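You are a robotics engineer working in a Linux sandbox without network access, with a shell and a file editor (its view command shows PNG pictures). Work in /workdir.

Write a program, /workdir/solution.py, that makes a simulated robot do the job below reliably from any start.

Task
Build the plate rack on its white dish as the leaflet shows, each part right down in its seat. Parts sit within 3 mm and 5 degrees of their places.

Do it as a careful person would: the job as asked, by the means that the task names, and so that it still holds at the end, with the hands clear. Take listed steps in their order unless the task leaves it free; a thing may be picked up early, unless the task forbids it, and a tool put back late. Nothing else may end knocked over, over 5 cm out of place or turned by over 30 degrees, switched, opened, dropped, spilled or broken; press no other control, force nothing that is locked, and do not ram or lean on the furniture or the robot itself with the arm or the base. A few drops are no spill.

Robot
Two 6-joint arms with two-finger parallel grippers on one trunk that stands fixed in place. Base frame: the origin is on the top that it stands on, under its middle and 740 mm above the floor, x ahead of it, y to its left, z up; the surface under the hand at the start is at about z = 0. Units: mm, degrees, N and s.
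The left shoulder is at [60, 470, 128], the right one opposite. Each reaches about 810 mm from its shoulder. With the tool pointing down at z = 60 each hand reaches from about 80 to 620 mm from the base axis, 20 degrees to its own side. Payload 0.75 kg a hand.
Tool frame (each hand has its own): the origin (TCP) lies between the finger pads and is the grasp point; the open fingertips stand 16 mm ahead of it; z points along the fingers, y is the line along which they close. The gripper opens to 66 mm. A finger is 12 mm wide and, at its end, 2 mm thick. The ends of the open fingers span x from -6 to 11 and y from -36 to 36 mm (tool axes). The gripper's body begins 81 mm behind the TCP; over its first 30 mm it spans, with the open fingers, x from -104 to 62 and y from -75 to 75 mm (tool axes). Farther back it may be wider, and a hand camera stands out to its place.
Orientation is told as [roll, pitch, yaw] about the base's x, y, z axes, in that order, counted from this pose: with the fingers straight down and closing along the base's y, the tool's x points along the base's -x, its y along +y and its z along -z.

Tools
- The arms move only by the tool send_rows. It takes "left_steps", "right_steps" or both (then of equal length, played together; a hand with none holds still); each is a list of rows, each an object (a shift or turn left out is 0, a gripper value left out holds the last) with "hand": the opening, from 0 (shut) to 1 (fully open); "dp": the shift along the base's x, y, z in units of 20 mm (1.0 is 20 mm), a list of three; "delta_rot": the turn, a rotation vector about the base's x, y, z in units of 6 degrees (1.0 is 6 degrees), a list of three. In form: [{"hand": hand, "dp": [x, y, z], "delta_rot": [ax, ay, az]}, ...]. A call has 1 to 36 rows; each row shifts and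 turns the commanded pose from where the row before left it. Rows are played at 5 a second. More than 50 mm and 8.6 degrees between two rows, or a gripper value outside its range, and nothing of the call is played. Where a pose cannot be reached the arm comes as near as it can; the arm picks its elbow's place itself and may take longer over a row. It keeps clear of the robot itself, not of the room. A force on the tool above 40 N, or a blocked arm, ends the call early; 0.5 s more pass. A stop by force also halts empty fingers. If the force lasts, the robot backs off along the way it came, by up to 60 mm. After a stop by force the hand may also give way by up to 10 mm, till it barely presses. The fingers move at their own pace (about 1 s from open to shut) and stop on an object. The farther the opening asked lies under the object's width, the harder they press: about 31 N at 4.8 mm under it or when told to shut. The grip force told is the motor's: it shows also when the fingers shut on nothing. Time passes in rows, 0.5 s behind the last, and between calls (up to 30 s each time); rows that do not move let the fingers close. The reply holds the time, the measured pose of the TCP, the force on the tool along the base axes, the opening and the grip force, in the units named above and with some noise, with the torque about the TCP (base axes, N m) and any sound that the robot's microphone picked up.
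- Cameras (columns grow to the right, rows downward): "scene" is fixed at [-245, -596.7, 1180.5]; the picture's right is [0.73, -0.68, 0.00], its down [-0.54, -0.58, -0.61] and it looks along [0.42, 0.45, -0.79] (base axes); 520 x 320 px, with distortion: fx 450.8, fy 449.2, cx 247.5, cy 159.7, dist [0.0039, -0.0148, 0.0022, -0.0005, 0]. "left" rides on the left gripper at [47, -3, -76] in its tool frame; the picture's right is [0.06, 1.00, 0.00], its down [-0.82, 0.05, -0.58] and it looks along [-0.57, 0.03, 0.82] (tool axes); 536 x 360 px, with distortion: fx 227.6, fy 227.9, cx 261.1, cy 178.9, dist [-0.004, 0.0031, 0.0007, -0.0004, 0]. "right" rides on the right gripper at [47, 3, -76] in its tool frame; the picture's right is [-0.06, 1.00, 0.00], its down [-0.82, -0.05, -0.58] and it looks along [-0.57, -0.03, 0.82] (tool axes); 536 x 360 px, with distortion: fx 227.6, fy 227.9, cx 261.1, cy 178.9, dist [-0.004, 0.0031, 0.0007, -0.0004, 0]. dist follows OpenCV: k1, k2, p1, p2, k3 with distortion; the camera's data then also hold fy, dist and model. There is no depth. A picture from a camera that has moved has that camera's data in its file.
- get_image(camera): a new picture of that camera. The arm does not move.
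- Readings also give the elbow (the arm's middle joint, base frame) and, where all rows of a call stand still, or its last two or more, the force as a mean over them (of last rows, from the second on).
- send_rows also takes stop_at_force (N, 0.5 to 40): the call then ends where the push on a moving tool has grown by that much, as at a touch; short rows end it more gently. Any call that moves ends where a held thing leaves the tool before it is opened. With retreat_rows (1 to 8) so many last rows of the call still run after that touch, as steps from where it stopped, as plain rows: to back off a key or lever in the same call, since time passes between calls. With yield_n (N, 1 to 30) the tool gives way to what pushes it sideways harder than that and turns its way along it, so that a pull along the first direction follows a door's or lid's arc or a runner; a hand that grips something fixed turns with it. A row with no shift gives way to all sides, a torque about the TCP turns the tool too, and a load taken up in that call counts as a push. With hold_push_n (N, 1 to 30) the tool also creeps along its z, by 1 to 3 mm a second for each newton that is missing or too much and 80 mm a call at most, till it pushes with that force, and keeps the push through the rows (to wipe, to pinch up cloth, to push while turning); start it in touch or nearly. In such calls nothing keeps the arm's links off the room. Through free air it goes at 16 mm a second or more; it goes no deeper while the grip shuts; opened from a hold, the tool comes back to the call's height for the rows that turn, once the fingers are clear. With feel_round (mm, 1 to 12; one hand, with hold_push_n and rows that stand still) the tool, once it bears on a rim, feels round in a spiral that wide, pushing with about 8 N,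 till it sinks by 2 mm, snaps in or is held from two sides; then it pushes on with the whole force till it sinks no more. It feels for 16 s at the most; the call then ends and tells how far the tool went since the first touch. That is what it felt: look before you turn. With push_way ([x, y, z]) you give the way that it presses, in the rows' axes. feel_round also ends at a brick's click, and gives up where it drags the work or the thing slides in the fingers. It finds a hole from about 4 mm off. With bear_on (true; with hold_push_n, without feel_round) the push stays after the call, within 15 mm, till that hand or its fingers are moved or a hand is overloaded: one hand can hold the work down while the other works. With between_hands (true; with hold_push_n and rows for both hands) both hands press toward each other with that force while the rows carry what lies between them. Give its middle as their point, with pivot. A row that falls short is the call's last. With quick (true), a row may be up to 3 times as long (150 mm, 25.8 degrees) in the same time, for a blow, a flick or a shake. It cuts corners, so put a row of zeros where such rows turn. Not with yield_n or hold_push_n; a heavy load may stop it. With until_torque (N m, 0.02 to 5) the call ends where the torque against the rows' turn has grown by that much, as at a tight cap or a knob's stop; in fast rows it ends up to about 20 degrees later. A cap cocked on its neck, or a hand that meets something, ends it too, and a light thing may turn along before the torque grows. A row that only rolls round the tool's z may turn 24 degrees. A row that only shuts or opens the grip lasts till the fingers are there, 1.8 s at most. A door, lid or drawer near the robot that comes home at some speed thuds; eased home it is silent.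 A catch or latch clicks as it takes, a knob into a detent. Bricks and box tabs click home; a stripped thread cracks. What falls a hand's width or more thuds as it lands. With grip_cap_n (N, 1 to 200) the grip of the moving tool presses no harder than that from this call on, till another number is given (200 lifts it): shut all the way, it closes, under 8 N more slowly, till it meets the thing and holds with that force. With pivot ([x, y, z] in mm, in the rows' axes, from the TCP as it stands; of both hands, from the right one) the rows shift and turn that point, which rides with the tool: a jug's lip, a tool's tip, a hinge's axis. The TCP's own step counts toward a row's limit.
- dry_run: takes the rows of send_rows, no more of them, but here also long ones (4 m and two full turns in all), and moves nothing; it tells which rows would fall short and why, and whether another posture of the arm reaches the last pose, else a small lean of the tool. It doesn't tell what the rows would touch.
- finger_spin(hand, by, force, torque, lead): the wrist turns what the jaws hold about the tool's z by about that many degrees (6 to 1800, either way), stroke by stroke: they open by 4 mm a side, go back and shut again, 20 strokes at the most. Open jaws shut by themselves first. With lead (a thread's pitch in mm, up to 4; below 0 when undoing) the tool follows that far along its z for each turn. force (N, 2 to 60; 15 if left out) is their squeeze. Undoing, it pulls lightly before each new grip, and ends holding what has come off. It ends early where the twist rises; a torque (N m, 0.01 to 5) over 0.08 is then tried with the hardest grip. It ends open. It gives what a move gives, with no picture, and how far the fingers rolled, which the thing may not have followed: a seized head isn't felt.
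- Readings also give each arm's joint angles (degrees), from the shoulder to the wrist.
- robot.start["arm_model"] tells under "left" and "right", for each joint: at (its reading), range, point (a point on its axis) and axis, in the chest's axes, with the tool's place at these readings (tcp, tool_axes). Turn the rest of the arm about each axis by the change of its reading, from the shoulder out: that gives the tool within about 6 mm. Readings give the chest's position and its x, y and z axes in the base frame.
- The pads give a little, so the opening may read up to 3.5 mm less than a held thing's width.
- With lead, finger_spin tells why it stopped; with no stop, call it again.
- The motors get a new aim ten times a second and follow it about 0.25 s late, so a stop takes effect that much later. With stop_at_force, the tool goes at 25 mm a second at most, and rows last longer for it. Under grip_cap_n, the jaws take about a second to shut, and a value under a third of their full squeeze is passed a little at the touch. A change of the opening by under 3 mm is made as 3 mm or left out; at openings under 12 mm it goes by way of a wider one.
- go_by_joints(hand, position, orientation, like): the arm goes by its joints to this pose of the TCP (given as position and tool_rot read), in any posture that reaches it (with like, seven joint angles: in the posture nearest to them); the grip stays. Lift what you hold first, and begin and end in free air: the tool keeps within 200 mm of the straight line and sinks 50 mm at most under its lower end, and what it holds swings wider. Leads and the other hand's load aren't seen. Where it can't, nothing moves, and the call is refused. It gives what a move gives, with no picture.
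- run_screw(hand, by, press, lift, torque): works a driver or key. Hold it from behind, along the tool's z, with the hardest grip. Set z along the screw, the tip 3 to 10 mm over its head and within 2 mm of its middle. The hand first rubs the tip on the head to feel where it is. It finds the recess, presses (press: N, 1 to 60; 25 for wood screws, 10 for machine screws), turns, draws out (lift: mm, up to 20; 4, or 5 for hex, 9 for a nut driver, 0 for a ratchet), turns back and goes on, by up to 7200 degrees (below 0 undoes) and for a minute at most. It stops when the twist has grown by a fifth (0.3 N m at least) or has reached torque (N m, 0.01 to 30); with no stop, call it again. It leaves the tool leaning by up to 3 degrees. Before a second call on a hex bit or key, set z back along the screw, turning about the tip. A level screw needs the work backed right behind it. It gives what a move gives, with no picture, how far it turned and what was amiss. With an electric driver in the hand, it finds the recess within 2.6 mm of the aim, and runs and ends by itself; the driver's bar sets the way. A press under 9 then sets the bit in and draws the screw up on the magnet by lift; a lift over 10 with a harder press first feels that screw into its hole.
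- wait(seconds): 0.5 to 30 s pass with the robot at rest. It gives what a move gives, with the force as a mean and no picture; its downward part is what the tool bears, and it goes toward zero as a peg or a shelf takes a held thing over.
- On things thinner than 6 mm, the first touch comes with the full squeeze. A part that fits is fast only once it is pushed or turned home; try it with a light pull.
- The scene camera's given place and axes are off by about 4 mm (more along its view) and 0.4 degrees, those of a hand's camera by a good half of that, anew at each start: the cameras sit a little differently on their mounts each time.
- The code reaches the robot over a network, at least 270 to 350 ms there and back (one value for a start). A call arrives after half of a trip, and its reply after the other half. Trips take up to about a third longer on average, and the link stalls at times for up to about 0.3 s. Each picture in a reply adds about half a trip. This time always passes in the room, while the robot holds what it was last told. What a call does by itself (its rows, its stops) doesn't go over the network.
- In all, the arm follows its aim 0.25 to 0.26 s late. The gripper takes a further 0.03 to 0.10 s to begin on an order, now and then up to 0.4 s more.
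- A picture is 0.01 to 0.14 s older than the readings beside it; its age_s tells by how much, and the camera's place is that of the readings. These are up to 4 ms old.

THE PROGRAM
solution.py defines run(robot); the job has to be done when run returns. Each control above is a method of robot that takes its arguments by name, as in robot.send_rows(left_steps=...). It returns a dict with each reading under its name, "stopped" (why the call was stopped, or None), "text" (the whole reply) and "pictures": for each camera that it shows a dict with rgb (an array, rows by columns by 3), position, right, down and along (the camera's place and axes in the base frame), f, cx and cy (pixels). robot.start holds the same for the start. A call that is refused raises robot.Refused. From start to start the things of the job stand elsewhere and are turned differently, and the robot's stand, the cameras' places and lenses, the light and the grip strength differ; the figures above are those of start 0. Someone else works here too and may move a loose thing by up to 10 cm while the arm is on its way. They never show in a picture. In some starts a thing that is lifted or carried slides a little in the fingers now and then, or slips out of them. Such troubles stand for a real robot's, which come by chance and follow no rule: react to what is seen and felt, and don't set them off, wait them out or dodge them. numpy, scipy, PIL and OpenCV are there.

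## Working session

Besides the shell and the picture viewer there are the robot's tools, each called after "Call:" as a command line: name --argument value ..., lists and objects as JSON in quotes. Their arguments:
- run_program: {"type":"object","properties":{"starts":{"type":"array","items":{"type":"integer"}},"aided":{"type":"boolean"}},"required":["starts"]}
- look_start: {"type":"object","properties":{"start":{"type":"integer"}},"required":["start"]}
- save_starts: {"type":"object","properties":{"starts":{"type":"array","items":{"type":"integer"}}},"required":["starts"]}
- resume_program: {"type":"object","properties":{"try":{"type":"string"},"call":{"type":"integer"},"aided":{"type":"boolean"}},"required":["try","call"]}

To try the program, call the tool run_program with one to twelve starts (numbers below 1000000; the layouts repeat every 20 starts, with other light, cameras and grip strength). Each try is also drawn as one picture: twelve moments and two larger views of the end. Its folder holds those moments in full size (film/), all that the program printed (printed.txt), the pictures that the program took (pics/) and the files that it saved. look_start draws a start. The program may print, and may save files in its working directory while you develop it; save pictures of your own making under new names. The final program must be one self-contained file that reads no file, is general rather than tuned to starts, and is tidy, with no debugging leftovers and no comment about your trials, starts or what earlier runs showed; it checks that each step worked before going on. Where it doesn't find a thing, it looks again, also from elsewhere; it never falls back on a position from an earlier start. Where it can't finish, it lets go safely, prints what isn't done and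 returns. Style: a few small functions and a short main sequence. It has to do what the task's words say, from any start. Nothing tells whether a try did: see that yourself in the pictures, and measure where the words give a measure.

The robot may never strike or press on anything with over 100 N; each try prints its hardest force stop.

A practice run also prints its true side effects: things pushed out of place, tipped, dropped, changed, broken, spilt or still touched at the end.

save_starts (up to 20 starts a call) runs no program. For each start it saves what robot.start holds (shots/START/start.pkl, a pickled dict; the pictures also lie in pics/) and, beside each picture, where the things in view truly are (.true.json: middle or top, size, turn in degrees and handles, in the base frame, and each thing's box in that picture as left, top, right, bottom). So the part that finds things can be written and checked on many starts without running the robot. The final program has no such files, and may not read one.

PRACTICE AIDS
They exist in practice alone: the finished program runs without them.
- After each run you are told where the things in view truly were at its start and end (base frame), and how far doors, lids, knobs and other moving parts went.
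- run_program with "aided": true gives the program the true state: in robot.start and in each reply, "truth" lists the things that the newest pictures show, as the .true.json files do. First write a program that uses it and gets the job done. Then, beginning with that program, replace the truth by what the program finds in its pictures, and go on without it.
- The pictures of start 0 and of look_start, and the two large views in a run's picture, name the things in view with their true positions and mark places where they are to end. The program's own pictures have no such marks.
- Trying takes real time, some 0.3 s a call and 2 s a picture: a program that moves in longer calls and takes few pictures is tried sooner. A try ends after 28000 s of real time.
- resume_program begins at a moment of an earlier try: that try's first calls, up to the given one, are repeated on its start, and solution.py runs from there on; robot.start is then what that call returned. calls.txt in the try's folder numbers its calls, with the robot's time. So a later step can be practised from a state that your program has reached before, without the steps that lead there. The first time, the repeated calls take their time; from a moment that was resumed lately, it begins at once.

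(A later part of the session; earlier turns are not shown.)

```bash
cd /workdir && cat src/c_vision.py
```

```text
# ---------------------------------------------------------------- pictures

EDGE_BIAS = 0.5


def soft(x, width):
    return 1 / (1 + np.exp(-np.clip(x / width, -30, 30)))


def white_of(rgb):
    """The level of a picture's brightest tenth, with the tint of its brightest greys that aren't overexposed."""
    colours = cv2.GaussianBlur(rgb, (0, 0), 2).reshape(-1, 3).astype(np.float32)
    low, high = colours.min(axis=1), colours.max(axis=1)
    grey = (high < 240) & (low > 0.72 * high)
    tint = np.median(colours[grey & (low >= np.percentile(low[grey], 90))], axis=0)
    return tint * np.percentile(low, 95) / tint.min()


def colour_maps(image):
    """For each colour of edge, how well each pixel of a white-balanced picture fits it."""
    red, green, blue = np.moveaxis(image, 2, 0)
    wood = soft(green - blue - 0.72 * (red - green), 0.006) * soft(red - blue - 0.25 * green - 0.03, 0.012)
    teal = soft(0.74 * green - red - 0.01, 0.012)
    pale_teal = soft(0.9 * green - red - 0.005, 0.012)
    frame = soft(blue - 1.06 * red - 0.01, 0.012) * (1 - teal) * soft(blue - 0.2, 0.03)
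    neutral = soft(0.15 * green + 0.015 - abs(red - blue), 0.012) * (1 - teal)
    white = soft(image.min(axis=2) - 0.42, 0.05) * (1 - wood)
    steel = 0.62 + 0.38 * neutral * soft(green - 0.25, 0.04)
    return np.array([wood, teal, pale_teal, frame, white, steel, wood], np.float32)


def contrast(step, level):
    """From 0 to 1: how clear an edge is that has this step of colour at this brightness."""
    return step ** 2 / (step ** 2 + (0.07 * (level + 0.25)) ** 2) * (0.6 + 0.4 * step / (step + 0.15))


class View:
    """A hand camera's picture, with the arm's joint readings at that moment."""

    def __init__(self, picture, arm):
        self.lens, self.arm, self.q = picture, arm, arm.q
        self.image = cv2.GaussianBlur(picture["rgb"].astype(np.float32), (0, 0), 0.5) / arm.white
        self.colours = colour_maps(self.image)
        self.free = np.pad(np.ones(np.subtract(self.image.shape[:2], 6), np.uint8), 3)
        self.free = self.free_of([apply(inv(arm.mount()), hull) for hull in finger_hulls(arm.opening)], 6)

    def camera(self):
        return self.arm.tool(self.q) @ self.arm.mount()

    def pixels(self, points):
        lens, depth = self.lens, np.maximum(points[..., 2], 3)
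        a, b = np.clip(points[..., 0] / depth, -20, 20), np.clip(points[..., 1] / depth, -20, 20)
        (k1, k2, p1, p2, _), r = lens["dist"], np.minimum(a * a + b * b, 3)
        bulge = 1 + k1 * r + k2 * r * r
        return np.stack([(a * (bulge + 2 * (p1 * b + p2 * a)) + p2 * r) * lens["f"] + lens["cx"],
                         (b * (bulge + 2 * (p1 * b + p2 * a)) + p1 * r) * lens["fy"] + lens["cy"]], axis=-1)

    def cells(self, pixels):
        """The row and column of each pixel, kept within the picture."""
        cells = np.clip(pixels.round().astype(int), 0, np.subtract(self.free.shape[::-1], 1))
        return cells[..., 1], cells[..., 0]

    def free_of(self, hulls, margin):
        """The mask of usable pixels without those near these convex solids (camera frame)."""
        covered = np.zeros_like(self.free)
        for hull in hulls:
            cv2.fillConvexPoly(covered, cv2.convexHull(self.pixels(hull).round().astype(np.int32)), 1)
        return self.free * (1 - cv2.dilate(covered, np.ones((2 * margin + 1,) * 2, np.uint8)))


def outline(edges, T):
    """Edge samples at one or many poses in the camera frame: points, outward normals, facing?, crease?"""
    point, way, a, b = (edges[:, i:i + 3] @ np.swapaxes(T[..., :3, :3], -1, -2) for i in (0, 3, 6, 9))
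    point = point + T[..., None, :3, 3]
    ray, radius = unit(point), edges[:, 13]
    normal = np.cross(way, ray)
    seen_a, seen_b = -(a * ray).sum(-1), -(b * ray).sum(-1)
    apart = 400 * np.linalg.norm(normal, axis=-1) / np.linalg.norm(point, axis=-1)
    facing = ((np.maximum(seen_a, seen_b) > 0.05) | (radius > 0)) & (apart > 0.2 + np.arange(len(edges)) * 0.618 % 0.8)
    normal = unit(normal) * np.where((normal * (a + b)).sum(-1, keepdims=True) < 0, -1, 1)
    return point + normal * radius[:, None], normal, facing, np.minimum(seen_a, seen_b) > 0.03


def hidden(points, boxes, T, grow):
    """Which points (camera frame) lie behind the boxes of a thing at pose T."""
    eye, rays = inv(T)[:3, 3], (points @ T[:3, :3] + 1e-9)[:, None]
    t0, t1 = (boxes[:, :, 0] - grow - eye) / rays, (boxes[:, :, 1] + grow - eye) / rays
    enter, leave = np.minimum(t0, t1).max(axis=2), np.maximum(t0, t1).min(axis=2)
    end = 1 - (1 + 3 * max(grow, 0)) / np.linalg.norm(rays, axis=2)
    return ((enter < leave) & (enter > 0) & (enter < end)).any(axis=1)


def visible_edges(view, shape, T, others):
    """A shape's unhidden samples: pixels, normals, crease?, colours, pixel widths, pixel shifts per twist."""
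    points, normals, facing, crease = outline(shape.edges, T)
    pixels = view.pixels(points)
    keep = np.flatnonzero(facing & (points[:, 2] > 20) & (view.free[view.cells(pixels)] > 0))
    for boxes, place, grow in [(shape.boxes, T, -0.3)] + [(other.boxes, place, 0.3) for other, place in others]:
        if len(keep):
            keep = keep[~hidden(points[keep], boxes, place, grow)]
    widths = np.linalg.norm(pixels - view.pixels(points - normals * shape.edges[:, 14:]), axis=1)[keep]
    points, normals = points[keep], unit(normals[keep, :2])
    slope = np.c_[normals, -(normals * points[:, :2]).sum(1) / points[:, 2]] * view.lens["f"] / points[:, 2:]
    slope = slope @ T[:3, :3]
    shifts = np.c_[slope, np.cross(apply(inv(T), points), slope)]
    return pixels[keep], normals, crease[keep], shape.edges[keep, 12].astype(int), widths, shifts


def single_edges(view, pixels, normals, crease, colours, reach):
    """Along each sample's normal, in half pixels: the offsets of picture edges and how well they suit it."""
    offsets = np.arange(-reach - 2, reach + 2.1, 0.5)

    def profile(image, aside=0):
        spots = (pixels + aside * normals[:, ::-1] * (-1, 1))[:, None] + offsets[:, None] * normals[:, None]
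        return cv2.remap(image, spots.astype(np.float32), None, cv2.INTER_LINEAR, borderMode=cv2.BORDER_REPLICATE)

    shade = sum(profile(view.image, aside) for aside in (-1, 0, 1)) / 3
    change = shade[:, 2:] - shade[:, :-2]
    step = cv2.GaussianBlur(np.linalg.norm(change, axis=2), (3, 1), 0)
    before, step, after = step[:, 2:-4], step[:, 3:-3], step[:, 4:-2]
    fits = sum(profile(view.colours[c]) * (colours == c)[:, None] for c in set(colours))
    inner, outer = fits[:, 1:-7], fits[:, 7:-1]
    suits = np.where(crease[:, None], np.maximum(inner, outer) * (0.3 + 0.7 * np.minimum(inner, outer)),
                     inner * (1 - 0.4 * outer))
    suits = np.where((colours == HOLE)[:, None], inner * (change[:, 3:-3].sum(axis=2) < 0), suits)
    suits = suits * ((step > before) & (step >= after)) * profile(view.free)[:, 4:-4]
    fine = 0.25 * np.clip((before - after) / np.minimum(before - 2 * step + after, -1e-6), -1, 1)
    return offsets[4:-4] + fine, suits * contrast(step, shade[:, 4:-4].mean(axis=2))


def edges_across(view, pixels, normals, crease, colours, widths, reach):
    """Like single_edges, but a sample with a width suits much less where no edge faces it that far off."""
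    offsets, suits = single_edges(view, pixels, normals, crease, colours, reach)
    rod = widths > 0
    if rod.any():
        opposite = (pixels - widths[:, None] * normals)[rod], -normals[rod], crease[rod], colours[rod]
        other = cv2.dilate(single_edges(view, *opposite, reach)[1][:, ::-1], np.ones((1, 5)))
        suits[rod] *= 0.35 + 0.85 * np.minimum(other / 0.3, 1)
    return offsets, suits


def met_edges(suits, moves, blur):
    """For each row of pixel moves, one for each sample: how many samples then lie on an edge that suits them."""
    table = cv2.GaussianBlur(cv2.dilate(suits.astype(np.float32), np.ones((1, int(2 * blur) | 1))), (0, 1), blur)
    columns = np.clip((2 * moves).round().astype(int) + table.shape[1] // 2, 0, table.shape[1] - 1)
    return table[np.arange(len(table)), columns].sum(axis=1)


def coarse_twist(shifts, root, suits, reach):
    """A random search within the covariance root @ root.T for the twist that meets the most edges."""
    some = RANDOM.permutation(len(shifts))[:300]
    modes = root @ np.linalg.svd(shifts[some] @ root, full_matrices=False)[2][:8].T
    tries = RANDOM.normal(size=(100 * reach, modes.shape[1]))
    for width in (0.4, 0.25, 0.15, 0.1):
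        scores = met_edges(suits[some], tries @ (shifts[some] @ modes).T, reach / 5) - 0.5 * (tries ** 2).sum(axis=1)
        best = tries[np.argsort(-scores)[:25]]
        tries = np.vstack([best, np.repeat(best, reach, 0) + width * RANDOM.normal(size=(25 * reach, len(best.T)))])
    return modes @ best[0]


def neighbouring_twist(twist, origin, prior, information, shifts, suits, reach):
    """The best twist along the ways that change each of its numbers at the least cost, to leave a wrong edge."""
    ways = np.linalg.inv(np.linalg.inv(prior) + information)
    ways /= np.percentile(np.abs(shifts @ ways), 98, axis=0) + 1e-9
    tries = twist + (np.arange(-reach, reach + 1)[:, None, None] * ways.T).reshape(-1, len(twist))
    scores = met_edges(suits, (tries - origin) @ shifts.T, 1.5)
    return tries[np.argmax(scores - 0.25 * (tries @ np.linalg.inv(prior) * tries).sum(axis=1))]


def fine_twist(twist, prior, shifts, offsets, suits, widths):
    """Draws the samples to the edges near them; gives the twist, the information on it and each sample's score."""
    for width in widths:
        votes = suits * np.exp(-0.5 * ((offsets - (shifts @ twist)[:, None]) / width) ** 2)
        weights = 1 / (votes.sum(axis=1) + 0.15)
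        information = shifts.T @ (shifts * (weights * votes.sum(axis=1))[:, None])
        pull = shifts.T @ (weights * (votes * offsets).sum(axis=1))
        twist = prior @ np.linalg.solve(np.eye(len(prior)) + information @ prior, pull)
    return twist, information, votes.max(axis=1)


def last_twist(twist, prior, shifts, offsets, suits, owners):
    """Like fine_twist, but light and blur may make each thing's outline seem a little swollen or shrunk."""
    size, swell = len(twist), EDGE_BIAS ** 2 * np.eye(owners.shape[1])
    twist, full, scores = fine_twist(np.r_[twist, 0 * owners[0]], block_diag(prior, swell), np.c_[shifts, owners],
                                     offsets, suits, (1.5, 1.2, 1, 0.8, 0.8))
    shared = full[:size, size:] @ np.linalg.solve(full[size:, size:] + np.linalg.inv(swell), full[size:, :size])
    return twist[:size], full[:size, :size] - shared, scores


def grade(scores, shifts):
    """How well samples match: their mean, but less if those that fix the place along one of the axes don't."""
    if len(scores) < 10:
        return 0.0
    share = unit(shifts[:, :3]) ** 2
    share /= share.max(axis=0) + 0.01
    return min(scores.mean(), 1.5 * ((scores @ share + 0.8) / (share.sum(axis=0) + 2)).min())


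def match(view, group, prior, others):
    """Fits (shape, pose in the camera frame) pairs to a picture, starting from a joint covariance.

    Gives their twists, the information that the picture holds on these, and each one's grade and sample count.
    """
    twist, root, reach = np.zeros(len(prior)), np.linalg.cholesky(prior), None
    while reach != 3:
        placed = [(shape, T @ pose_of(part)) for (shape, T), part in zip(group, twist.reshape(-1, 6))]
        found = [visible_edges(view, *placed[k], placed[:k] + placed[k + 1:] + others) for k in range(len(group))]
        owner = np.concatenate([np.full(len(edges[0]), k) for k, edges in enumerate(found)])
        if len(owner) < 6:
            return 0 * twist, 0 * prior, np.zeros(len(group)), np.zeros(len(group))
        *samples, own_shifts = map(np.concatenate, zip(*found))
        shifts = (np.eye(len(group))[owner][:, :, None] * own_shifts[:, None]).reshape(len(owner), -1)
        doubt = np.percentile(np.linalg.norm(shifts @ root, axis=1), 90)
        reach = int(np.clip(4 * doubt + 1, 12, 36)) if reach is None else 12 if reach > 12 else 3
        (offsets, suits), origin = edges_across(view, *samples, reach), twist
        data = prior, shifts, offsets + (shifts @ origin)[:, None], suits
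        if reach > 3:
            twist = twist + coarse_twist(shifts, root * min(1.5, reach / (3 * doubt)), suits, reach)
            twist, information, _ = fine_twist(twist, *data, (2.5, 2, 1.5))
            for _ in range(3):
                twist = neighbouring_twist(twist, origin, prior, information, shifts, suits, 10)
                twist, information, _ = fine_twist(twist, *data, (1.5, 1.2))
    twist, information, scores = last_twist(twist, *data, np.eye(len(group))[owner])
    grades = [grade(scores[owner == k], own_shifts[owner == k]) for k in range(len(group))]
    return twist, information, np.array(grades), np.bincount(owner, minlength=len(group))


def edge_evidence(view, colour):
    """For twelve directions of the outward normal: is there an edge of this colour near each pixel?"""
    dx, dy = (cv2.Sobel(view.image, -1, *order) / 8 for order in ((1, 0), (0, 1)))
    xx, xy, yy = ((a * b) @ np.ones(3, np.float32) for a, b in ((dx, dx), (dx, dy), (dy, dy)))
    clear, doubled = contrast(0.8 * np.sqrt(xx + yy), view.image[..., 1]), np.arctan2(2 * xy, xx - yy)
    maps = []
    for angle in np.arange(12, dtype=np.float32) * np.float32(np.pi / 6):
        inner, outer = (np.roll(view.colours[colour], (round(k * np.sin(angle)), round(k * np.cos(angle))), (0, 1))
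                        for k in (2, -2))
        maps.append(cv2.dilate(clear * (np.cos(doubled - 2 * angle) > 0.7) * inner * (1 - 0.4 * outer), None,
                               iterations=3))
    return maps


def coloured_poses(view, edges, layers, attitude, free):
    """Of all places and turns on the table near the camera, those that put these samples on their colours."""
    into_camera, reach = inv(view.camera()), np.linalg.norm(edges[:, :2], axis=1).max()
    spots = np.mgrid[60:660:5, -580:580:5, 0:1].reshape(3, -1).T @ into_camera[:3, :3].T
    middles = spots + apply(into_camera @ attitude, edges[:, :3].mean(axis=0))
    rows, columns = view.cells(view.pixels(middles))
    spots = spots[(np.linalg.norm(middles, axis=1) < 450) & (rows > 0) & (rows < 300)
                  & (columns > 0) & (columns < free.shape[1] - 1)].astype(np.float32)
    turns = np.array([into_camera @ at(yaw=yaw) @ attitude for yaw in np.arange(0, 360, np.clip(300 / reach, 3, 6))])
    worth = free * np.where([cv2.dilate(layer, None, iterations=3) > 0.4 for layer in view.colours], 2, -3)
    turn, spot = np.indices((len(turns), len(spots))).reshape(2, -1)
    credit = np.zeros(len(turn), np.int16)
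    for point, layer in zip(edges[:30, :3], layers):
        offsets = (turns @ np.r_[point, 1])[:, :3].astype(np.float32)
        credit += worth[layer][view.cells(view.pixels(offsets[turn] + spots[spot]))]
        keep = credit >= min(np.percentile(credit, 55 if len(credit) > 3000 else 0), credit.max() - 4)
        turn, spot, credit = turn[keep], spot[keep], credit[keep]
    keep = np.argsort(-credit)[:2000]
    poses = turns[turn[keep]]
    poses[:, :3, 3] += spots[spot[keep]]
    return poses


def likely_poses(view, shape, attitude, free, count=3):
    """Scans a picture for a shape that rests in this attitude; gives the best (score, pose) pairs."""
    edges = RANDOM.permutation(shape.edges[shape.edges[:, 12] != HOLE])[:160]
    colours, layer = np.unique(edges[:, 12].astype(int), return_inverse=True)
    telling = edges[np.argsort(edges[:, 12] == STEEL, kind="stable")]
    poses = coloured_poses(view, telling, telling[:, 12].astype(int), attitude, free)
    evidence = np.array([edge_evidence(view, colour) for colour in colours])
    points, normals, facing, _ = outline(edges, poses)
    cells = view.cells(view.pixels(points))
    direction = np.round(np.arctan2(normals[..., 1], normals[..., 0]) * 6 / np.pi).astype(int) % 12
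    scores = (facing * free[cells] * (evidence[(layer, direction) + cells] - 0.25)).sum(axis=1) / facing.sum(axis=1)
    best, middles = [], points.mean(axis=1)
    for _ in range(count):
        k = scores.argmax()
        best.append((scores[k], view.camera() @ poses[k]))
        scores[np.linalg.norm(middles - middles[k], axis=1) < 15] = -1
    return best
```

```bash
cd /workdir && cat src/d_arm.py src/f_moves.py
```

```text
# ---------------------------------------------------------------- arms

JOINTS = [0, 1, 3, 4, 5, 6]
FULL_OPENING, EMPTY = 66.0, 0.5
PADS = at(z=10)
BASE, OFFSET, SAG, GAIN, DRIFT, MOUNT = range(6)
ARM_DOUBT = np.array([[6, 6, 4, *np.radians([1.0, 1.0, 1.5])],
                      np.radians([2.5] * 6),
                      np.radians([0, 0.4, 0.6, 0.8, 0.8, 0]),
                      [0.01] * 6,
                      [0.8, 0.8, 0.8, *np.radians([0.2] * 3)],
                      [2, 2, 2, *np.radians([0.3] * 3)]])
DEAD_BAND = np.radians([0.16, 0.28, 0.45, 0.13, 0.2, 0.13])
DEAD_BAND_PER_LOAD, GIVE_PER_LOAD = np.radians([[0, 0.07, 0, 0, 0, 0], [0, 0.14, 0.09, 0.8, 0, 0]])


def eased(count):
    """Fractions of a way that starts and ends gently."""
    return (1 - np.cos(np.arange(1, count + 1) * np.pi / count)) / 2


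class Arm:
    """One arm: its readings, a model of where its tool truly is, and moves that allow for joint friction."""

    def __init__(self, robot, side, slot):
        start, self.robot, self.side, self.slot = robot.start, robot, side, slot
        model, chest = start["arm_model"][side], framed(start["chest position"], start["chest axes"])
        self.zero, self.limits = (np.radians(model[key])[JOINTS] for key in ("at", "range"))
        self.hinges = apply(chest, np.array(model["point"])[JOINTS])
        self.axes = unit(np.array(model["axis"])[JOINTS] @ chest[:3, :3].T)
        self.home = chest @ framed(model["tcp"], model["tool_axes"])
        self.error, self.load = np.zeros((6, 6)), 0.0
        self.move, self.held, self.origin = None, None, None
        self.read(start)
        self.way, self.last_seen_from = np.zeros(6), self.chain(self.q)[0]
        self.command = self.aim(self.q)
        self.camera_place = inv(self.last_seen_from) @ self.camera_of(start["pictures"][side])
        self.white = white_of(start["pictures"][side]["rgb"])

    @staticmethod
    def camera_of(picture):
        return framed(picture["position"], [picture[axis] for axis in ("right", "down", "along")])

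    def read(self, reply):
        told = pointing_down(*reply[self.side + "_position"], *reply[self.side + "_tool_rot"])
        self.q = self.invert(self.chain, told, np.radians(reply[self.side + "_joint angles"])[JOINTS])[0]
        self.opening = reply[self.side + "_opening"]

    def chain(self, q):
        """The tool's pose at these joint angles and the twist of each joint, as a column."""
        T, axes, hinges = np.eye(4), [], []
        for axis, hinge, angle in zip(self.axes, self.hinges, q - self.zero):
            axes.append(T[:3, :3] @ axis)
            hinges.append(apply(T, hinge))
            turn = cv2.Rodrigues(axis * angle)[0]
            T = T @ pose(hinge - turn @ hinge, turn)
        return T @ self.home, np.c_[np.cross(hinges, axes), axes].T, hinges

    def weight_torques(self, q):
        """What the links' weight and the load put on each joint, in N m."""
        T, twists, hinges = self.chain(q)
        masses = [(0.8, (hinges[1] + hinges[2]) / 2, 2), (0.8, (hinges[2] + hinges[4]) / 2, 3),
                  (0.9, apply(T, -110 * AXES[2]), 6), (self.load, T[:3, 3], 6)]
        return sum(-9.81e-3 * kg * (twists[2] + twists[3] * y - twists[4] * x) * (np.arange(6) < joints)
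                   for kg, (x, y, _), joints in masses)

    def true_chain(self, q):
        """Like chain, with the arm's errors as far as they are known."""
        error, foot = self.error, pose(self.hinges[0])
        T, twists, _ = self.chain(q + error[OFFSET] + error[SAG] * self.weight_torques(q)
                                  + error[GAIN] * (q - self.zero))
        stand = foot @ pose_of(error[BASE]) @ inv(foot)
        return stand @ T @ pose_of(error[DRIFT]), adjoint(stand) @ twists

    def tool(self, q=None):
        return self.true_chain(self.q if q is None else q)[0]

    def mount(self):
        return self.camera_place @ pose_of(self.error[MOUNT])

    def twists(self, q, size, camera=False):
        """How the tool, or its camera, moves with each number of the filter's state."""
        T, joints = self.true_chain(q)
        matrix = np.zeros((6, size))
        matrix[:, self.slot] = np.hstack([adjoint(pose(self.hinges[0])), joints, joints * self.weight_torques(q),
                                          joints * (q - self.zero), adjoint(T), adjoint(T @ self.mount()) * camera])
        return matrix

    def correct(self, change):
        self.error += change.reshape(6, 6)

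    @staticmethod
    def invert(chain, goal, q):
        """Joint angles near q that bring the tool to the goal, and whether they get it there."""
        weight = np.array([1, 1, 1, 200, 200, 200])
        for _ in range(25):
            T, twists = chain(q)[:2]
            miss = step_between(T, goal) * weight
            if np.linalg.norm(miss) < 0.01:
                return q, True
            slope = adjoint(pose(-T[:3, 3])) @ twists * weight[:, None]
            step = np.linalg.solve(slope.T @ slope + 4 * np.eye(6), slope.T @ miss)
            q = (q + step * min(1, 0.5 / np.abs(step).max()) + np.pi) % (2 * np.pi) - np.pi
        return q, False

    def solve(self, goal, margin=3, seed=None):
        """The readings at which the tool truly is at the goal, or None if that is not well within reach."""
        if seed is None:
            x, y, _ = apply(goal, -200 * AXES[2]) - self.hinges[1]
            seed = np.array([-np.arctan2(y, x), 0.2, 1.3, 0, 1.5, 0])
            seed[5] = np.arctan2(*(inv(goal) @ self.chain(seed)[0])[1::-1, 0])
        q, there = self.invert(self.true_chain, goal, seed)
        room = np.minimum(q - self.limits[:, 0], self.limits[:, 1] - q) - np.radians([0, 0, 22, 0, 0, 0])
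        return q if there and np.degrees(room.min()) > margin else None

    def picture(self):
        picture = self.robot.get_image(camera=self.side)["pictures"][self.side]
        self.q = self.invert(self.chain, self.camera_of(picture) @ inv(self.camera_place), self.q)[0]
        return View(picture, self)

    def send(self, rows, **options):
        """Plays rows; tells why the robot stopped them, if it did, which puts its command where the tool is."""
        for first in range(0, len(rows), 36):
            reply = self.robot.send_rows(**{self.side + "_steps": rows[first:first + 36]}, **options)
            self.read(reply)
            if options: LOG('send', options, [l for l in reply['text'].splitlines() if 'went' in l], reply[self.side+'_ft_force'])
            if reply["stopped"]:
                self.command, self.way = self.chain(self.q)[0], np.zeros(6)
                return reply["stopped"]
        return None

    def aim(self, q):
        """The pose to command for these readings, allowing for the arm's sag and each joint's friction."""
        load = self.weight_torques(q)
        return self.chain(q - GIVE_PER_LOAD * load + self.way * (DEAD_BAND + DEAD_BAND_PER_LOAD * abs(load)))[0]

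    def follow(self, path):
        """Plays joint readings, one a row; a share of what the tool misses the last by is allowed for from now on."""
        rows = []
        for before, q in zip([self.q] + path, path):
            self.way = np.clip(self.way + np.clip((q - before) / np.radians(0.04), -0.6, 0.6), -1, 1)
            last, self.command = self.command, self.aim(q)
            step = step_between(last, self.command) / np.repeat([20, np.radians(6)], 3)
            count = int(max(np.linalg.norm(step[:3]) / 2.4, np.linalg.norm(step[3:]) / 1.4)) + 1
            rows += [{"dp": (step[:3] / count).tolist(), "delta_rot": (step[3:] / count).tolist()}] * count
        stopped = self.send(rows)
        if stopped:
            raise Trouble(f"the {self.side} arm was stopped: {stopped}")
        miss = step_between(self.chain(path[-1])[0], self.chain(self.q)[0])
        self.command = stepped(self.command, 0.6 * miss / max(1, np.linalg.norm(miss[:3]) / 5))

    def slide(self, goal, speed=8.0):
        """Moves the tool straight to the goal, at so many mm a row."""
        start, q, path = self.tool(), self.q, []
        step = step_between(start, goal)
        for part in eased(int(max(np.linalg.norm(step[:3]), 200 * np.linalg.norm(step[3:])) / speed) + 5):
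            q, there = self.invert(self.true_chain, stepped(start, part * step), q)
            if not there:
                raise Trouble(f"the {self.side} arm cannot reach that far")
            path.append(q)
        self.follow(path)

    def settle(self, goal, points=np.zeros(3), within=1.0):
        """Slides again and again until these points of the tool frame are where the goal puts them."""
        for tries in range(7):
            miss = np.linalg.norm((apply(self.tool(), points) - apply(goal, points)) * (1, 1, 0.3), axis=-1).max()
            LOG('  settle', (apply(self.tool(), points) - apply(goal, points)).ravel())
            if miss < within + 0.2 * tries:
                return
            self.slide(goal)
        raise Trouble(f"the {self.side} arm stays {miss:.1f} mm off its aim")

    def feel_down(self):
        """Has the robot feel round for a hole under what it holds and press it in."""
        if not self.send([{}] * 5, hold_push_n=9, push_way=[0, 0, -1], feel_round=2.5):
            self.touch_down(35, 1.4, 2)

    def touch_down(self, depth, step, force):
        """Goes down by this depth at the most, so many mm a row, till it meets this force."""
        rows = [{"dp": [0, 0, -step / 20]}] * round(depth / step)
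        self.command = raised(self.command, -step * len(rows))
        self.send(rows, stop_at_force=force)

    def set_opening(self, opening):
        if abs(opening - self.opening) > 1:
            self.send([{"hand": opening / FULL_OPENING}] * 2)

    def close(self):
        self.send([{"hand": 0.0}] * 3)


# ---------------------------------------------------------------- moving about and looking

PARKED = (200, 400, 280, 0, 10, 0)
LOOKOUTS = [(300, 100, 220, 0, 20, 0), (280, 320, 240, 0, 18, 0), (470, 320, 220, 0, 20, 0),
            (470, 160, 175, 0, 0, -90), (470, 400, 220, 0, 10, -90), (290, 420, 230, 0, 15, -90)]
RACK_LOOKOUTS = [(300, 100, 220, 0, 20, 0), (270, 10, 220, 0, 15, 0)]


def on_board(x, y):
    """Whether points of the dish's frame are over the board that it stands on."""
    return (abs(x - 40) <= 160) & (abs(y) <= 430)


def furniture_points():
    """Points on the leaning leaflet, and 5 mm under the tops of dish, board and table, in the dish's frame."""
    x, y = np.mgrid[-250:381:10, -600:601:10].reshape(2, -1)
    outside = np.maximum(abs(x) - 105, abs(y) - 175)
    tops = np.select([outside < 0, outside < 10, on_board(x, y)], [DISH_FLOOR, 14, 0], -BOARD_TOP)
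    along, up = np.mgrid[-210:221:10, -16:320:10].reshape(2, -1)
    return np.vstack([np.c_[x, y, tops - 5], np.c_[229 + 0.6 * up, along, up]])


FURNITURE = furniture_points()


def obstacles(scene, *but):
    """Points on the furniture and on all things, also on those that were not where they had last been seen."""
    things = [thing for thing in scene.things if not thing.holder and thing not in (scene.dish, *but)]
    return np.vstack([apply(scene.dish.T, FURNITURE)] + [apply(thing.T, thing.shape.edges[::2, :3]) for thing in things])


def clearance(points, tool, opening, held=None):
    """How near the points come to the hand at this pose and to what it holds; 30 if all are farther off."""
    nearest = 30.0
    for T, boxes in [(tool, hand_boxes(opening))] + ([(tool @ held.T, held.shape.boxes)] if held else []):
        local = apply(inv(T), points)
        near = ((local > boxes[:, :, 0].min(axis=0) - 30) & (local < boxes[:, :, 1].max(axis=0) + 30)).all(axis=1)
        nearest = min(nearest, box_distance(local[near], boxes).min(initial=30))
    return nearest


def joint_path(arm, *stops):
    """Readings from each stop to the next, one a row, at an easy pace."""
    path = []
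    for a, b in zip(stops, stops[1:]):
        step = step_between(arm.chain(a)[0], arm.chain(b)[0])
        rows = max(np.linalg.norm(step[:3]) / 24, np.degrees(np.linalg.norm(step[3:])) / 5,
                   np.degrees(np.abs(b - a).max()) / 5)
        path += [a + part * (b - a) for part in eased(int(rows) + 3)] if rows > 0.05 else [b]
    return path


def lifted(arm, q, height):
    """The readings for the tool straight above where it is at q: at this height, or as near as the arm can go."""
    T = arm.tool(q)
    solutions = (arm.solve(raised(T, lift), 0, q) for lift in np.arange(height - T[2, 3], 0, -15))
    return next((higher for higher in solutions if higher is not None), q)


def travel(scene, arm, goal, lowest=0):
    """Goes up, across and down to the goal, only as high as is needed to stay clear of everything."""
    end, points, best = arm.solve(goal, margin=0), obstacles(scene), (-1, [])
    if end is None:
        raise Trouble(f"the {arm.side} arm cannot reach that place")
    for height in np.arange(max(lowest, min(arm.tool()[2, 3], goal[2, 3])), 400, 20):
        stops = [lifted(arm, arm.q, height), lifted(arm, end, height)]
        if arm.tool(sum(stops) / 2)[2, 3] < height - 30:
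            stops.insert(1, lifted(arm, sum(stops) / 2, height))
        room = min(clearance(points, arm.tool(q), arm.opening, arm.held) for q in joint_path(arm, *stops))
        if room > best[0] + 1:
            best = (room, stops)
        if room > 20:
            break
    LOG('  travel room', round(best[0]), 'height', round(height), len(best[1]))
    if best[0] < 4:
        raise Trouble(f"there is no free way for the {arm.side} arm")
    arm.follow(joint_path(arm, arm.q, *best[1], end))


def on_side(arm, x, y, z, roll, pitch, yaw):
    """A tool pose that is given for the left arm, mirrored for the right one."""
    side = 1 if arm.side == "left" else -1
    return pointing_down(x, side * y, z, side * roll, pitch, side * yaw)


def park(scene, arm):
    goal = on_side(arm, *PARKED)
    if np.linalg.norm(arm.tool()[:3, 3] - goal[:3, 3]) > 60:
        travel(scene, arm, goal, 200)


def make_way(scene, arm):
    """Gets the other arm out of this one's way."""
    for other in scene.arms:
        if other is not arm:
            park(scene, other)


def lookouts(arms, places):
    return [(arm, on_side(arm, *place)) for arm in arms for place in places]


def views_from(scene, spots):
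    """Takes in a picture from each of these (arm, tool pose) that is free and within reach."""
    views = []
    for arm, goal in spots:
        if arm.solve(goal, margin=0) is not None and clearance(obstacles(scene), goal, FULL_OPENING) > 20:
            make_way(scene, arm)
            travel(scene, arm, goal, 190)
            views.append(arm.picture())
            scene.observe(views[-1], scene.known())
    return views


def find(scene, thing, views=(), arms=()):
    """Searches these pictures for a thing, then new ones from other places, the nearest to its last place first."""
    spots = [(arm, at(*RANDOM.uniform(-20, 20, 2)) @ goal) for arm, goal in lookouts(arms or scene.arms, LOOKOUTS)]
    spots.sort(key=lambda spot: np.linalg.norm((spot[1] - thing.T)[:2, 3]))
    places = [thing.T] + [seat.place() for seat in scene.seats(thing.kind) if not seat.part]
    lies = [raised(resting(thing.kind, *lie), z) for lie in LIES.get(thing.kind, []) for z in (BOARD_TOP, 0)]
    while not (scene.detect(thing, views, lies[:1] or [at(z=BOARD_TOP)], places) or scene.detect(thing, views, lies[1:])):
        if not spots:
            raise Trouble(f"the {thing.kind} is not found")
        views, spots = views_from(scene, spots[:4]), spots[4:]


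def survey(scene):
    """Finds the dish with each arm, then the stands with their parts, then the loose parts."""
    views = views_from(scene, lookouts(scene.arms, LOOKOUTS))
    for arm in scene.arms:
        find(scene, scene.dish, [view for view in views if view.arm is arm], [arm])
    for thing in scene.things:
        if thing.lost:
            find(scene, thing, views)
        kind, depth, places = STANDS.get(thing.kind, (None, 0, []))
        for part, place in zip([part for part in scene.things if part.kind == kind], places):
            scene.stands.append(Seat.on(thing, kind, depth, place))
            scene.put_in(part, scene.stands[-1])
    for view in views:
        scene.observe(view, [seat.part for seat in scene.stands])


def look(scene, arm, part, shift):
    """Takes in a picture, which has to show a part that may have shifted by about this much."""
    if part.holder and arm.opening < EMPTY:
        raise Trouble(f"the {part.kind} has left the fingers")
    view = arm.picture()
    if part.holder:
        scene.follow_slip(view, part)
    scene.loosen(part, shift)
    scene.observe(view, scene.known())
    if not part.matched:
        scene.loosen(part, 5)
        if not scene.update(view, [part], 1.2 * GOOD_MATCH):
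            if not part.holder:
                part.lose()
            raise Trouble(f"the {part.kind} is not seen where it should be")
```

```bash
cd /workdir && cat src/z_debug.py rp2.py lg.sh build.py sub.py
```

```text
import pickle, traceback, time, os, sys, json
np.set_printoptions(suppress=True, linewidth=220, precision=1)
class Rec:
    def __init__(s, robot): s.r = robot; s.start = robot.start; s.Refused = robot.Refused; s.n = 0; s.log = []; s.truth = robot.start.get('truth'); s.clock = 0
    def __getattr__(s, name):
        f = getattr(s.r, name)
        def g(**kw):
            out = f(**kw); s.n += 1
            o = {k: v for k, v in out.items() if k not in ('pictures', 'text')}
            o['pictures'] = {c: {k: v for k, v in p.items() if k != 'rgb'} for c, p in out.get('pictures', {}).items()}
            if out.get('stopped') or 'sound' in out.get('text', '') or 'heard' in out.get('text', ''): LOG('!!', out.get('stopped'), [l for l in out['text'].splitlines() if 'sound' in l or 'heard' in l])
            s.log.append((name, kw, o)); s.clock = out.get('clock', s.clock)
            if name == 'get_image': s.truth = out.get('truth')
            return out
        return g
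    def __reduce__(s): return (dict, ())
import types
_m = types.ModuleType('prog'); sys.modules['prog'] = _m
for _c in (Scene, Thing, Arm, Shape, Seat, View, Grip, Move): _c.__module__ = 'prog'; setattr(_m, _c.__name__, _c)
REC = None; LF = None; DS = []
def LOG(*a):
    print('%4d %5.0f' % (REC.n, REC.clock), *[show(x) if getattr(x, 'shape', 0) == (4, 4) else x for x in a], file=LF, flush=True)
def show(T): return np.r_[T[:3, 3], Rotation.from_matrix(T[:3, :3]).as_euler('xyz', degrees=True)].round(1)
def overlay(scene, view, s=2):
    m = cv2.resize(np.clip(view.image ** .8 * 230, 0, 255).astype(np.uint8), None, fx=s, fy=s, interpolation=cv2.INTER_CUBIC)
    C = inv(view.camera()); placed = {t: (t.shape, C @ t.world()) for t in scene.known()}; out = {}
    for t in placed:
        e = visible_edges(view, *placed[t], [p for k, p in placed.items() if k is not t])
        if len(e[0]) < 1: continue
        off, su = edges_across(view, *e[:5], 3); q = (su * np.exp(-.5 * (off / .8) ** 2)).max(1); out[t] = (len(q), q.mean())
        for (u, w), c in zip(e[0], q): cv2.circle(m, (int((u + .5) * s), int((w + .5) * s)), 1, (0, 255, 0) if c > .2 else (255, 0, 255), -1)
    return m, out
NAMES = dict(bar='cross bar', rail='long rail', hoop='plate hoop', peg='glass peg', cup='cutlery cup', divider='cup divider')
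def true_of(scene, t):
    tr = REC.truth
    if not tr or t.kind not in NAMES: return ''
    tr = tr['things'] if isinstance(tr, dict) else tr
    D = at(305.5, 0, 16) @ inv(scene.dish.T); c = apply(D @ t.world(), t.shape.size * (0, 0, .5))
    c0 = [x for x in tr if x['name'] == NAMES[t.kind]]
    if not c0: return ''
    x = min(c0, key=lambda x: np.linalg.norm(c - x['centre']))
    return 'true %s yaw %s tilt %s err %s' % (np.array(x['centre']), x['yaw'], x['tilt'], (c - x['centre']).round(1))
LAST = []
_picture = Arm.picture
def _pic(arm): LAST[:] = [_picture(arm)]; return LAST[0]
Arm.picture = _pic
def report(scene, part=None):
    v = LAST.pop(); arm = v.arm
    m, out = overlay(scene, v); cv2.putText(m, str(REC.n), (8, 30), 0, 1, (255, 255, 0), 2)
    cv2.imwrite('ov_%04d.jpg' % REC.n, m[:, :, ::-1], [1, 88])
    LOG('look', arm.side[0], show(arm.tool()), 'op', arm.opening, ' '.join('%s%s:%d/%.2f' % (t.kind[:3], '' if t.matched else '?', *x) for t, x in out.items() if x[0] > 40 or t is part))
    if part: LOG('    ', part.kind, 'held' if part.holder else '', show(part.T), 'dish:', show(inv(scene.dish.T) @ part.world()), true_of(scene, part))
    DS.append(dict(n=REC.n, lens={k: x for k, x in v.lens.items() if k != 'rgb'}, side=arm.side, opening=arm.opening, tool=arm.tool(), mount=arm.mount(), white=arm.white,
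                   things=[(t.kind, t.world(), t.holder is arm, t is part, t.matched) for t in scene.known()], truth=REC.truth))
_look = look
def look(scene, arm, part, shift):
    LAST.clear()
    try: return _look(scene, arm, part, shift)
    finally:
        if LAST: report(scene, part)
_views_from = views_from
def views_from(scene, spots):
    out = []
    for spot in spots:
        LAST.clear(); out += _views_from(scene, [spot])
        if LAST and not scene.dish.lost: report(scene)
    return out
def logged(name):
    f = globals()[name]
    def g(*a, **k):
        LOG('>', name)
        try: return f(*a, **k)
        except Trouble as e: LOG('TROUBLE in', name, e); raise
    globals()[name] = g
for _n in ('approach', 'grasp', 'lift', 'insert', 'let_go', 'free_hand', 'find', 'inspect', 'next_move'): logged(_n)
_carry_out = carry_out
def carry_out(scene, move):
    LOG('=== move', move.seat.kind, scene.rack.index(move.seat) if move.seat in scene.rack else show(move.seat.place()), move.arm.side, 'grip', [g is move.grip for g in GRIPS[move.seat.kind]].index(True))
    try: return _carry_out(scene, move)
    except Trouble as e: LOG('SETBACK', e); raise
_recover = recover
def recover(scene):
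    if not any(a.move for a in scene.arms): pickle.dump(scene, open('snap_%04d.pkl' % REC.n, 'wb'))
    return _recover(scene)
_run = run
RESUME = None
def run(robot):
    global REC, LF
    REC = Rec(robot); LF = open('log.txt', 'w'); t0 = time.process_time()
    try:
        if RESUME:
            scene = pickle.load(open(RESUME, 'rb')); REC.n = int(RESUME[-8:-4])
            for a in scene.arms: a.robot = REC
            for t in scene.things: t.shape = SHAPES[t.kind]
            try: build(scene)
            except Trouble as e: print('Giving up', e)
            finish(scene)
        else: _run(REC)
    except Exception as e:
        LOG(traceback.format_exc()); print('EXC', REC.n, repr(e))
    finally:
        pickle.dump(REC.log, open('rec.pkl', 'wb')); pickle.dump(DS, open('ds.pkl', 'wb')); print('calls', REC.n, 'clock', REC.clock, 'cpu', round(time.process_time() - t0))
"""replay of recorded looks of one move through the present tracker"""
from viz import *
import prog,pickle,glob,re,sys,time,types,os,warnings
warnings.simplefilter('ignore')
NAMES = dict(bar='cross bar', rail='long rail', hoop='plate hoop', peg='glass peg', cup='cutlery cup', divider='cup divider')
class Run:
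    def __init__(s,run):
        s.run=run;s.dir=f'/workdir/runs/{run}/';s.rec=pickle.load(open(s.dir+'rec.pkl','rb'))
        s.log=[l.rstrip() for l in open(s.dir+'log.txt') if l[:4].strip().isdigit()]
        s.first=1
        idx=[i for i,(n,kw,o) in enumerate(s.rec,1) if n=='get_image']
        fs=sorted(glob.glob(s.dir+'pics/*.png'),key=lambda f:int(f.split('/')[-1].split('_')[0]))
        s.pics=dict(zip(idx,fs[-len(idx):]));s.ds={e['n']:e for e in pickle.load(open(s.dir+'ds.pkl','rb'))}
        s.moves=[(int(l[:4]),k) for k,l in enumerate(s.log) if '=== move' in l]
    def get_image(s,camera):
        p=dict(s.rec[s.n-1][2]['pictures'][camera]);p['rgb']=cv2.imread(s.pics[s.n])[:,:,::-1].copy();return {'pictures':{camera:p}}
    def sync(s,sc,n):
        s.n=n
        for k in range(n-1,-1,-1):
            if s.rec[k][0]=='send_rows':
                for a in sc.arms: a.read(s.rec[k][2])
                return
    def err(s,sc,t):
        tr=s.rec[s.n-1][2].get('truth');tr=tr['things'] if isinstance(tr,dict) else tr or []
        D=at(305.5,0,16)@inv(sc.dish.T);c=apply(D@t.world(),t.shape.size*(0,0,.5))
        return min([c-x['centre'] for x in tr if x['name']==NAMES[t.kind]] or [c*np.nan],key=np.linalg.norm)
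    def scene(s,n):
        ns=max(int(f[-8:-4]) for f in glob.glob(s.dir+'snap_*.pkl') if int(f[-8:-4])<=n)
        sc=pickle.load(open(s.dir+'snap_%04d.pkl'%ns,'rb'))
        for a in sc.arms: a.robot=s;a.close=lambda:None
        for t in sc.things: t.shape=SHAPES[t.kind]
        return sc,ns
    def play(s,n,cb=None):
        """yields (n, scene, part, phase, trouble) after each look of the move that began at call n"""
        k=[k for m,k in s.moves if m==n][0];sc,ns=s.scene(n)
        if ns!=n: return
        w=s.log[k].split();kind=w[4];arm=sc.arms[w[-3]=='right']
        phase=None;cnt=0;part=None;seat=sc.rack[int(w[5])] if w[5].isdigit() else None
        for l in s.log[k+1:]:
            m=int(l[:4]);w=l.split()
            if 'SETBACK' in l or 'next_move' in l or 'inspect' in l: break
            if w[2]=='>':
                phase=w[3];cnt=0;s.sync(sc,m+(w[3]=='grasp'))
                if phase=='grasp':
                    held=next((T for j in sorted(s.ds) if j>m for kd,T,h,ip,_ in s.ds[j]['things'] if h),None)
                    if held is None: return
                    j=min(j for j in s.ds if j>m and any(x[2] for x in s.ds[j]['things']));inh=inv(s.ds[j]['tool'])@held
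                    turn=min(turns_of(kind),key=lambda u:np.linalg.norm(inv(arm.tool())@part.T@u-inh))
                    grip=min(GRIPS[kind],key=lambda g:np.linalg.norm(twist_of(inv(arm.tool())@part.T@turn@g.tool)*(1,1,1,100,100,100)))
                    arm.move=Move(arm,part,turn,grip,seat,None);prog.grasp(sc,arm.move)
                if phase=='let_go':
                    sc.put(part,part.world(),spread(1,1),part);arm.held,arm.load,arm.move=None,0.,None
                    if seat is None: return
                    sc.put_in(part,seat)
            elif w[2]=='look':
                s.sync(sc,m);e=s.ds[m]
                if part is None:
                    T=[T for kd,T,h,ip,_ in e['things'] if ip]
                    if not T: return
                    part=min([t for t in sc.known() if t.kind==kind],key=lambda t:np.linalg.norm((t.T-T[0])[:3,3]))
                shift=e.get('shift',{'approach':[2,.3,.3],'lift':[1],'insert':[1,.2,.2,.5,1,1,.2,.2,.5,1,1]+[.5]*50,'let_go':[0]}[phase][cnt]);cnt+=1
                tr=None
                try: prog.look(sc,arm,part,shift)
                except Trouble as t: tr=t
                yield m,sc,part,phase,tr
                if tr: return
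if __name__=='__main__':
    r=Run(sys.argv[1])
    for n in map(int,sys.argv[2:]):
        for m,sc,part,phase,tr in r.play(n):
            print(m,phase,part.kind,show(part.T),'err',r.err(sc,part).round(1),' '.join(t.kind[:3]+('' if t.matched else '?')+str(t.samples) for t in sc.known() if t.samples>=12),tr or '')
#!/bin/bash
# lg.sh run from to : compact log (S=1 shows settles, L=1 shows look scores)
grep -v -e '^  File' -e '^    ' runs/$1/log.txt | awk -v a=${2:-0} -v b=${3:-99999} '$1>=a && $1<=b' | { [ -n "$S" ] && cat || grep -v ' settle '; } | { [ -n "$L" ] && cat || sed -e 's/\( op [0-9.]*\) .*/\1/'; } | sed -e 's/  */ /g' -e 's/\[ /[/g' -e 's/; the commanded pose is now the measured one//' -e 's/the left tool went since the first touch//' -e "s/'hold_push_n': 9, 'push_way': .0, 0, -1., //" -e 's/^ //' -e 's/\. / /g' -e 's/\.\]/]/g' | awk '/ look /{if(p)print p; p=$0; next} {if(p && ($3 ~ /^(hoop|peg|bar|rail|cup|divider)$/)){$1="";$2="";print p $0; p=""} else {if(p)print p; p=""; print}} END{if(p)print p}' | cut -c1-${W:-210}
import glob,sys
parts=sorted(glob.glob('/workdir/src/[a-y]*_*.py'))
s=''.join(open(p).read() for p in parts).rstrip()+'\n'
open('/workdir/prog.py','w').write(s)
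if len(sys.argv)>1:
    if sys.argv[1]=='debug': s+='\n\n'+open('/workdir/src/z_debug.py').read()
    if len(sys.argv)>2: s=s.replace('RESUME = None','RESUME = %r'%('/workdir/runs/%s/snap_%04d.pkl'%(sys.argv[2],int(sys.argv[3]))))
    open('/workdir/solution.py','w').write(s)
print(len(s.splitlines()),'lines')
import glob
def sub(*args,n=1):
    a,b=args[-2:]
    fs=[p for p in sorted(glob.glob('/workdir/src/*.py')) if a in open(p).read() and (len(args)==2 or p.split('/')[-1].startswith(args[0]+'_'))]
    assert len(fs)==1,(fs,a)
    s=open(fs[0]).read(); assert n!=1 or s.count(a)==1,('many',fs,a); open(fs[0],'w').write(s.replace(a,b))
```

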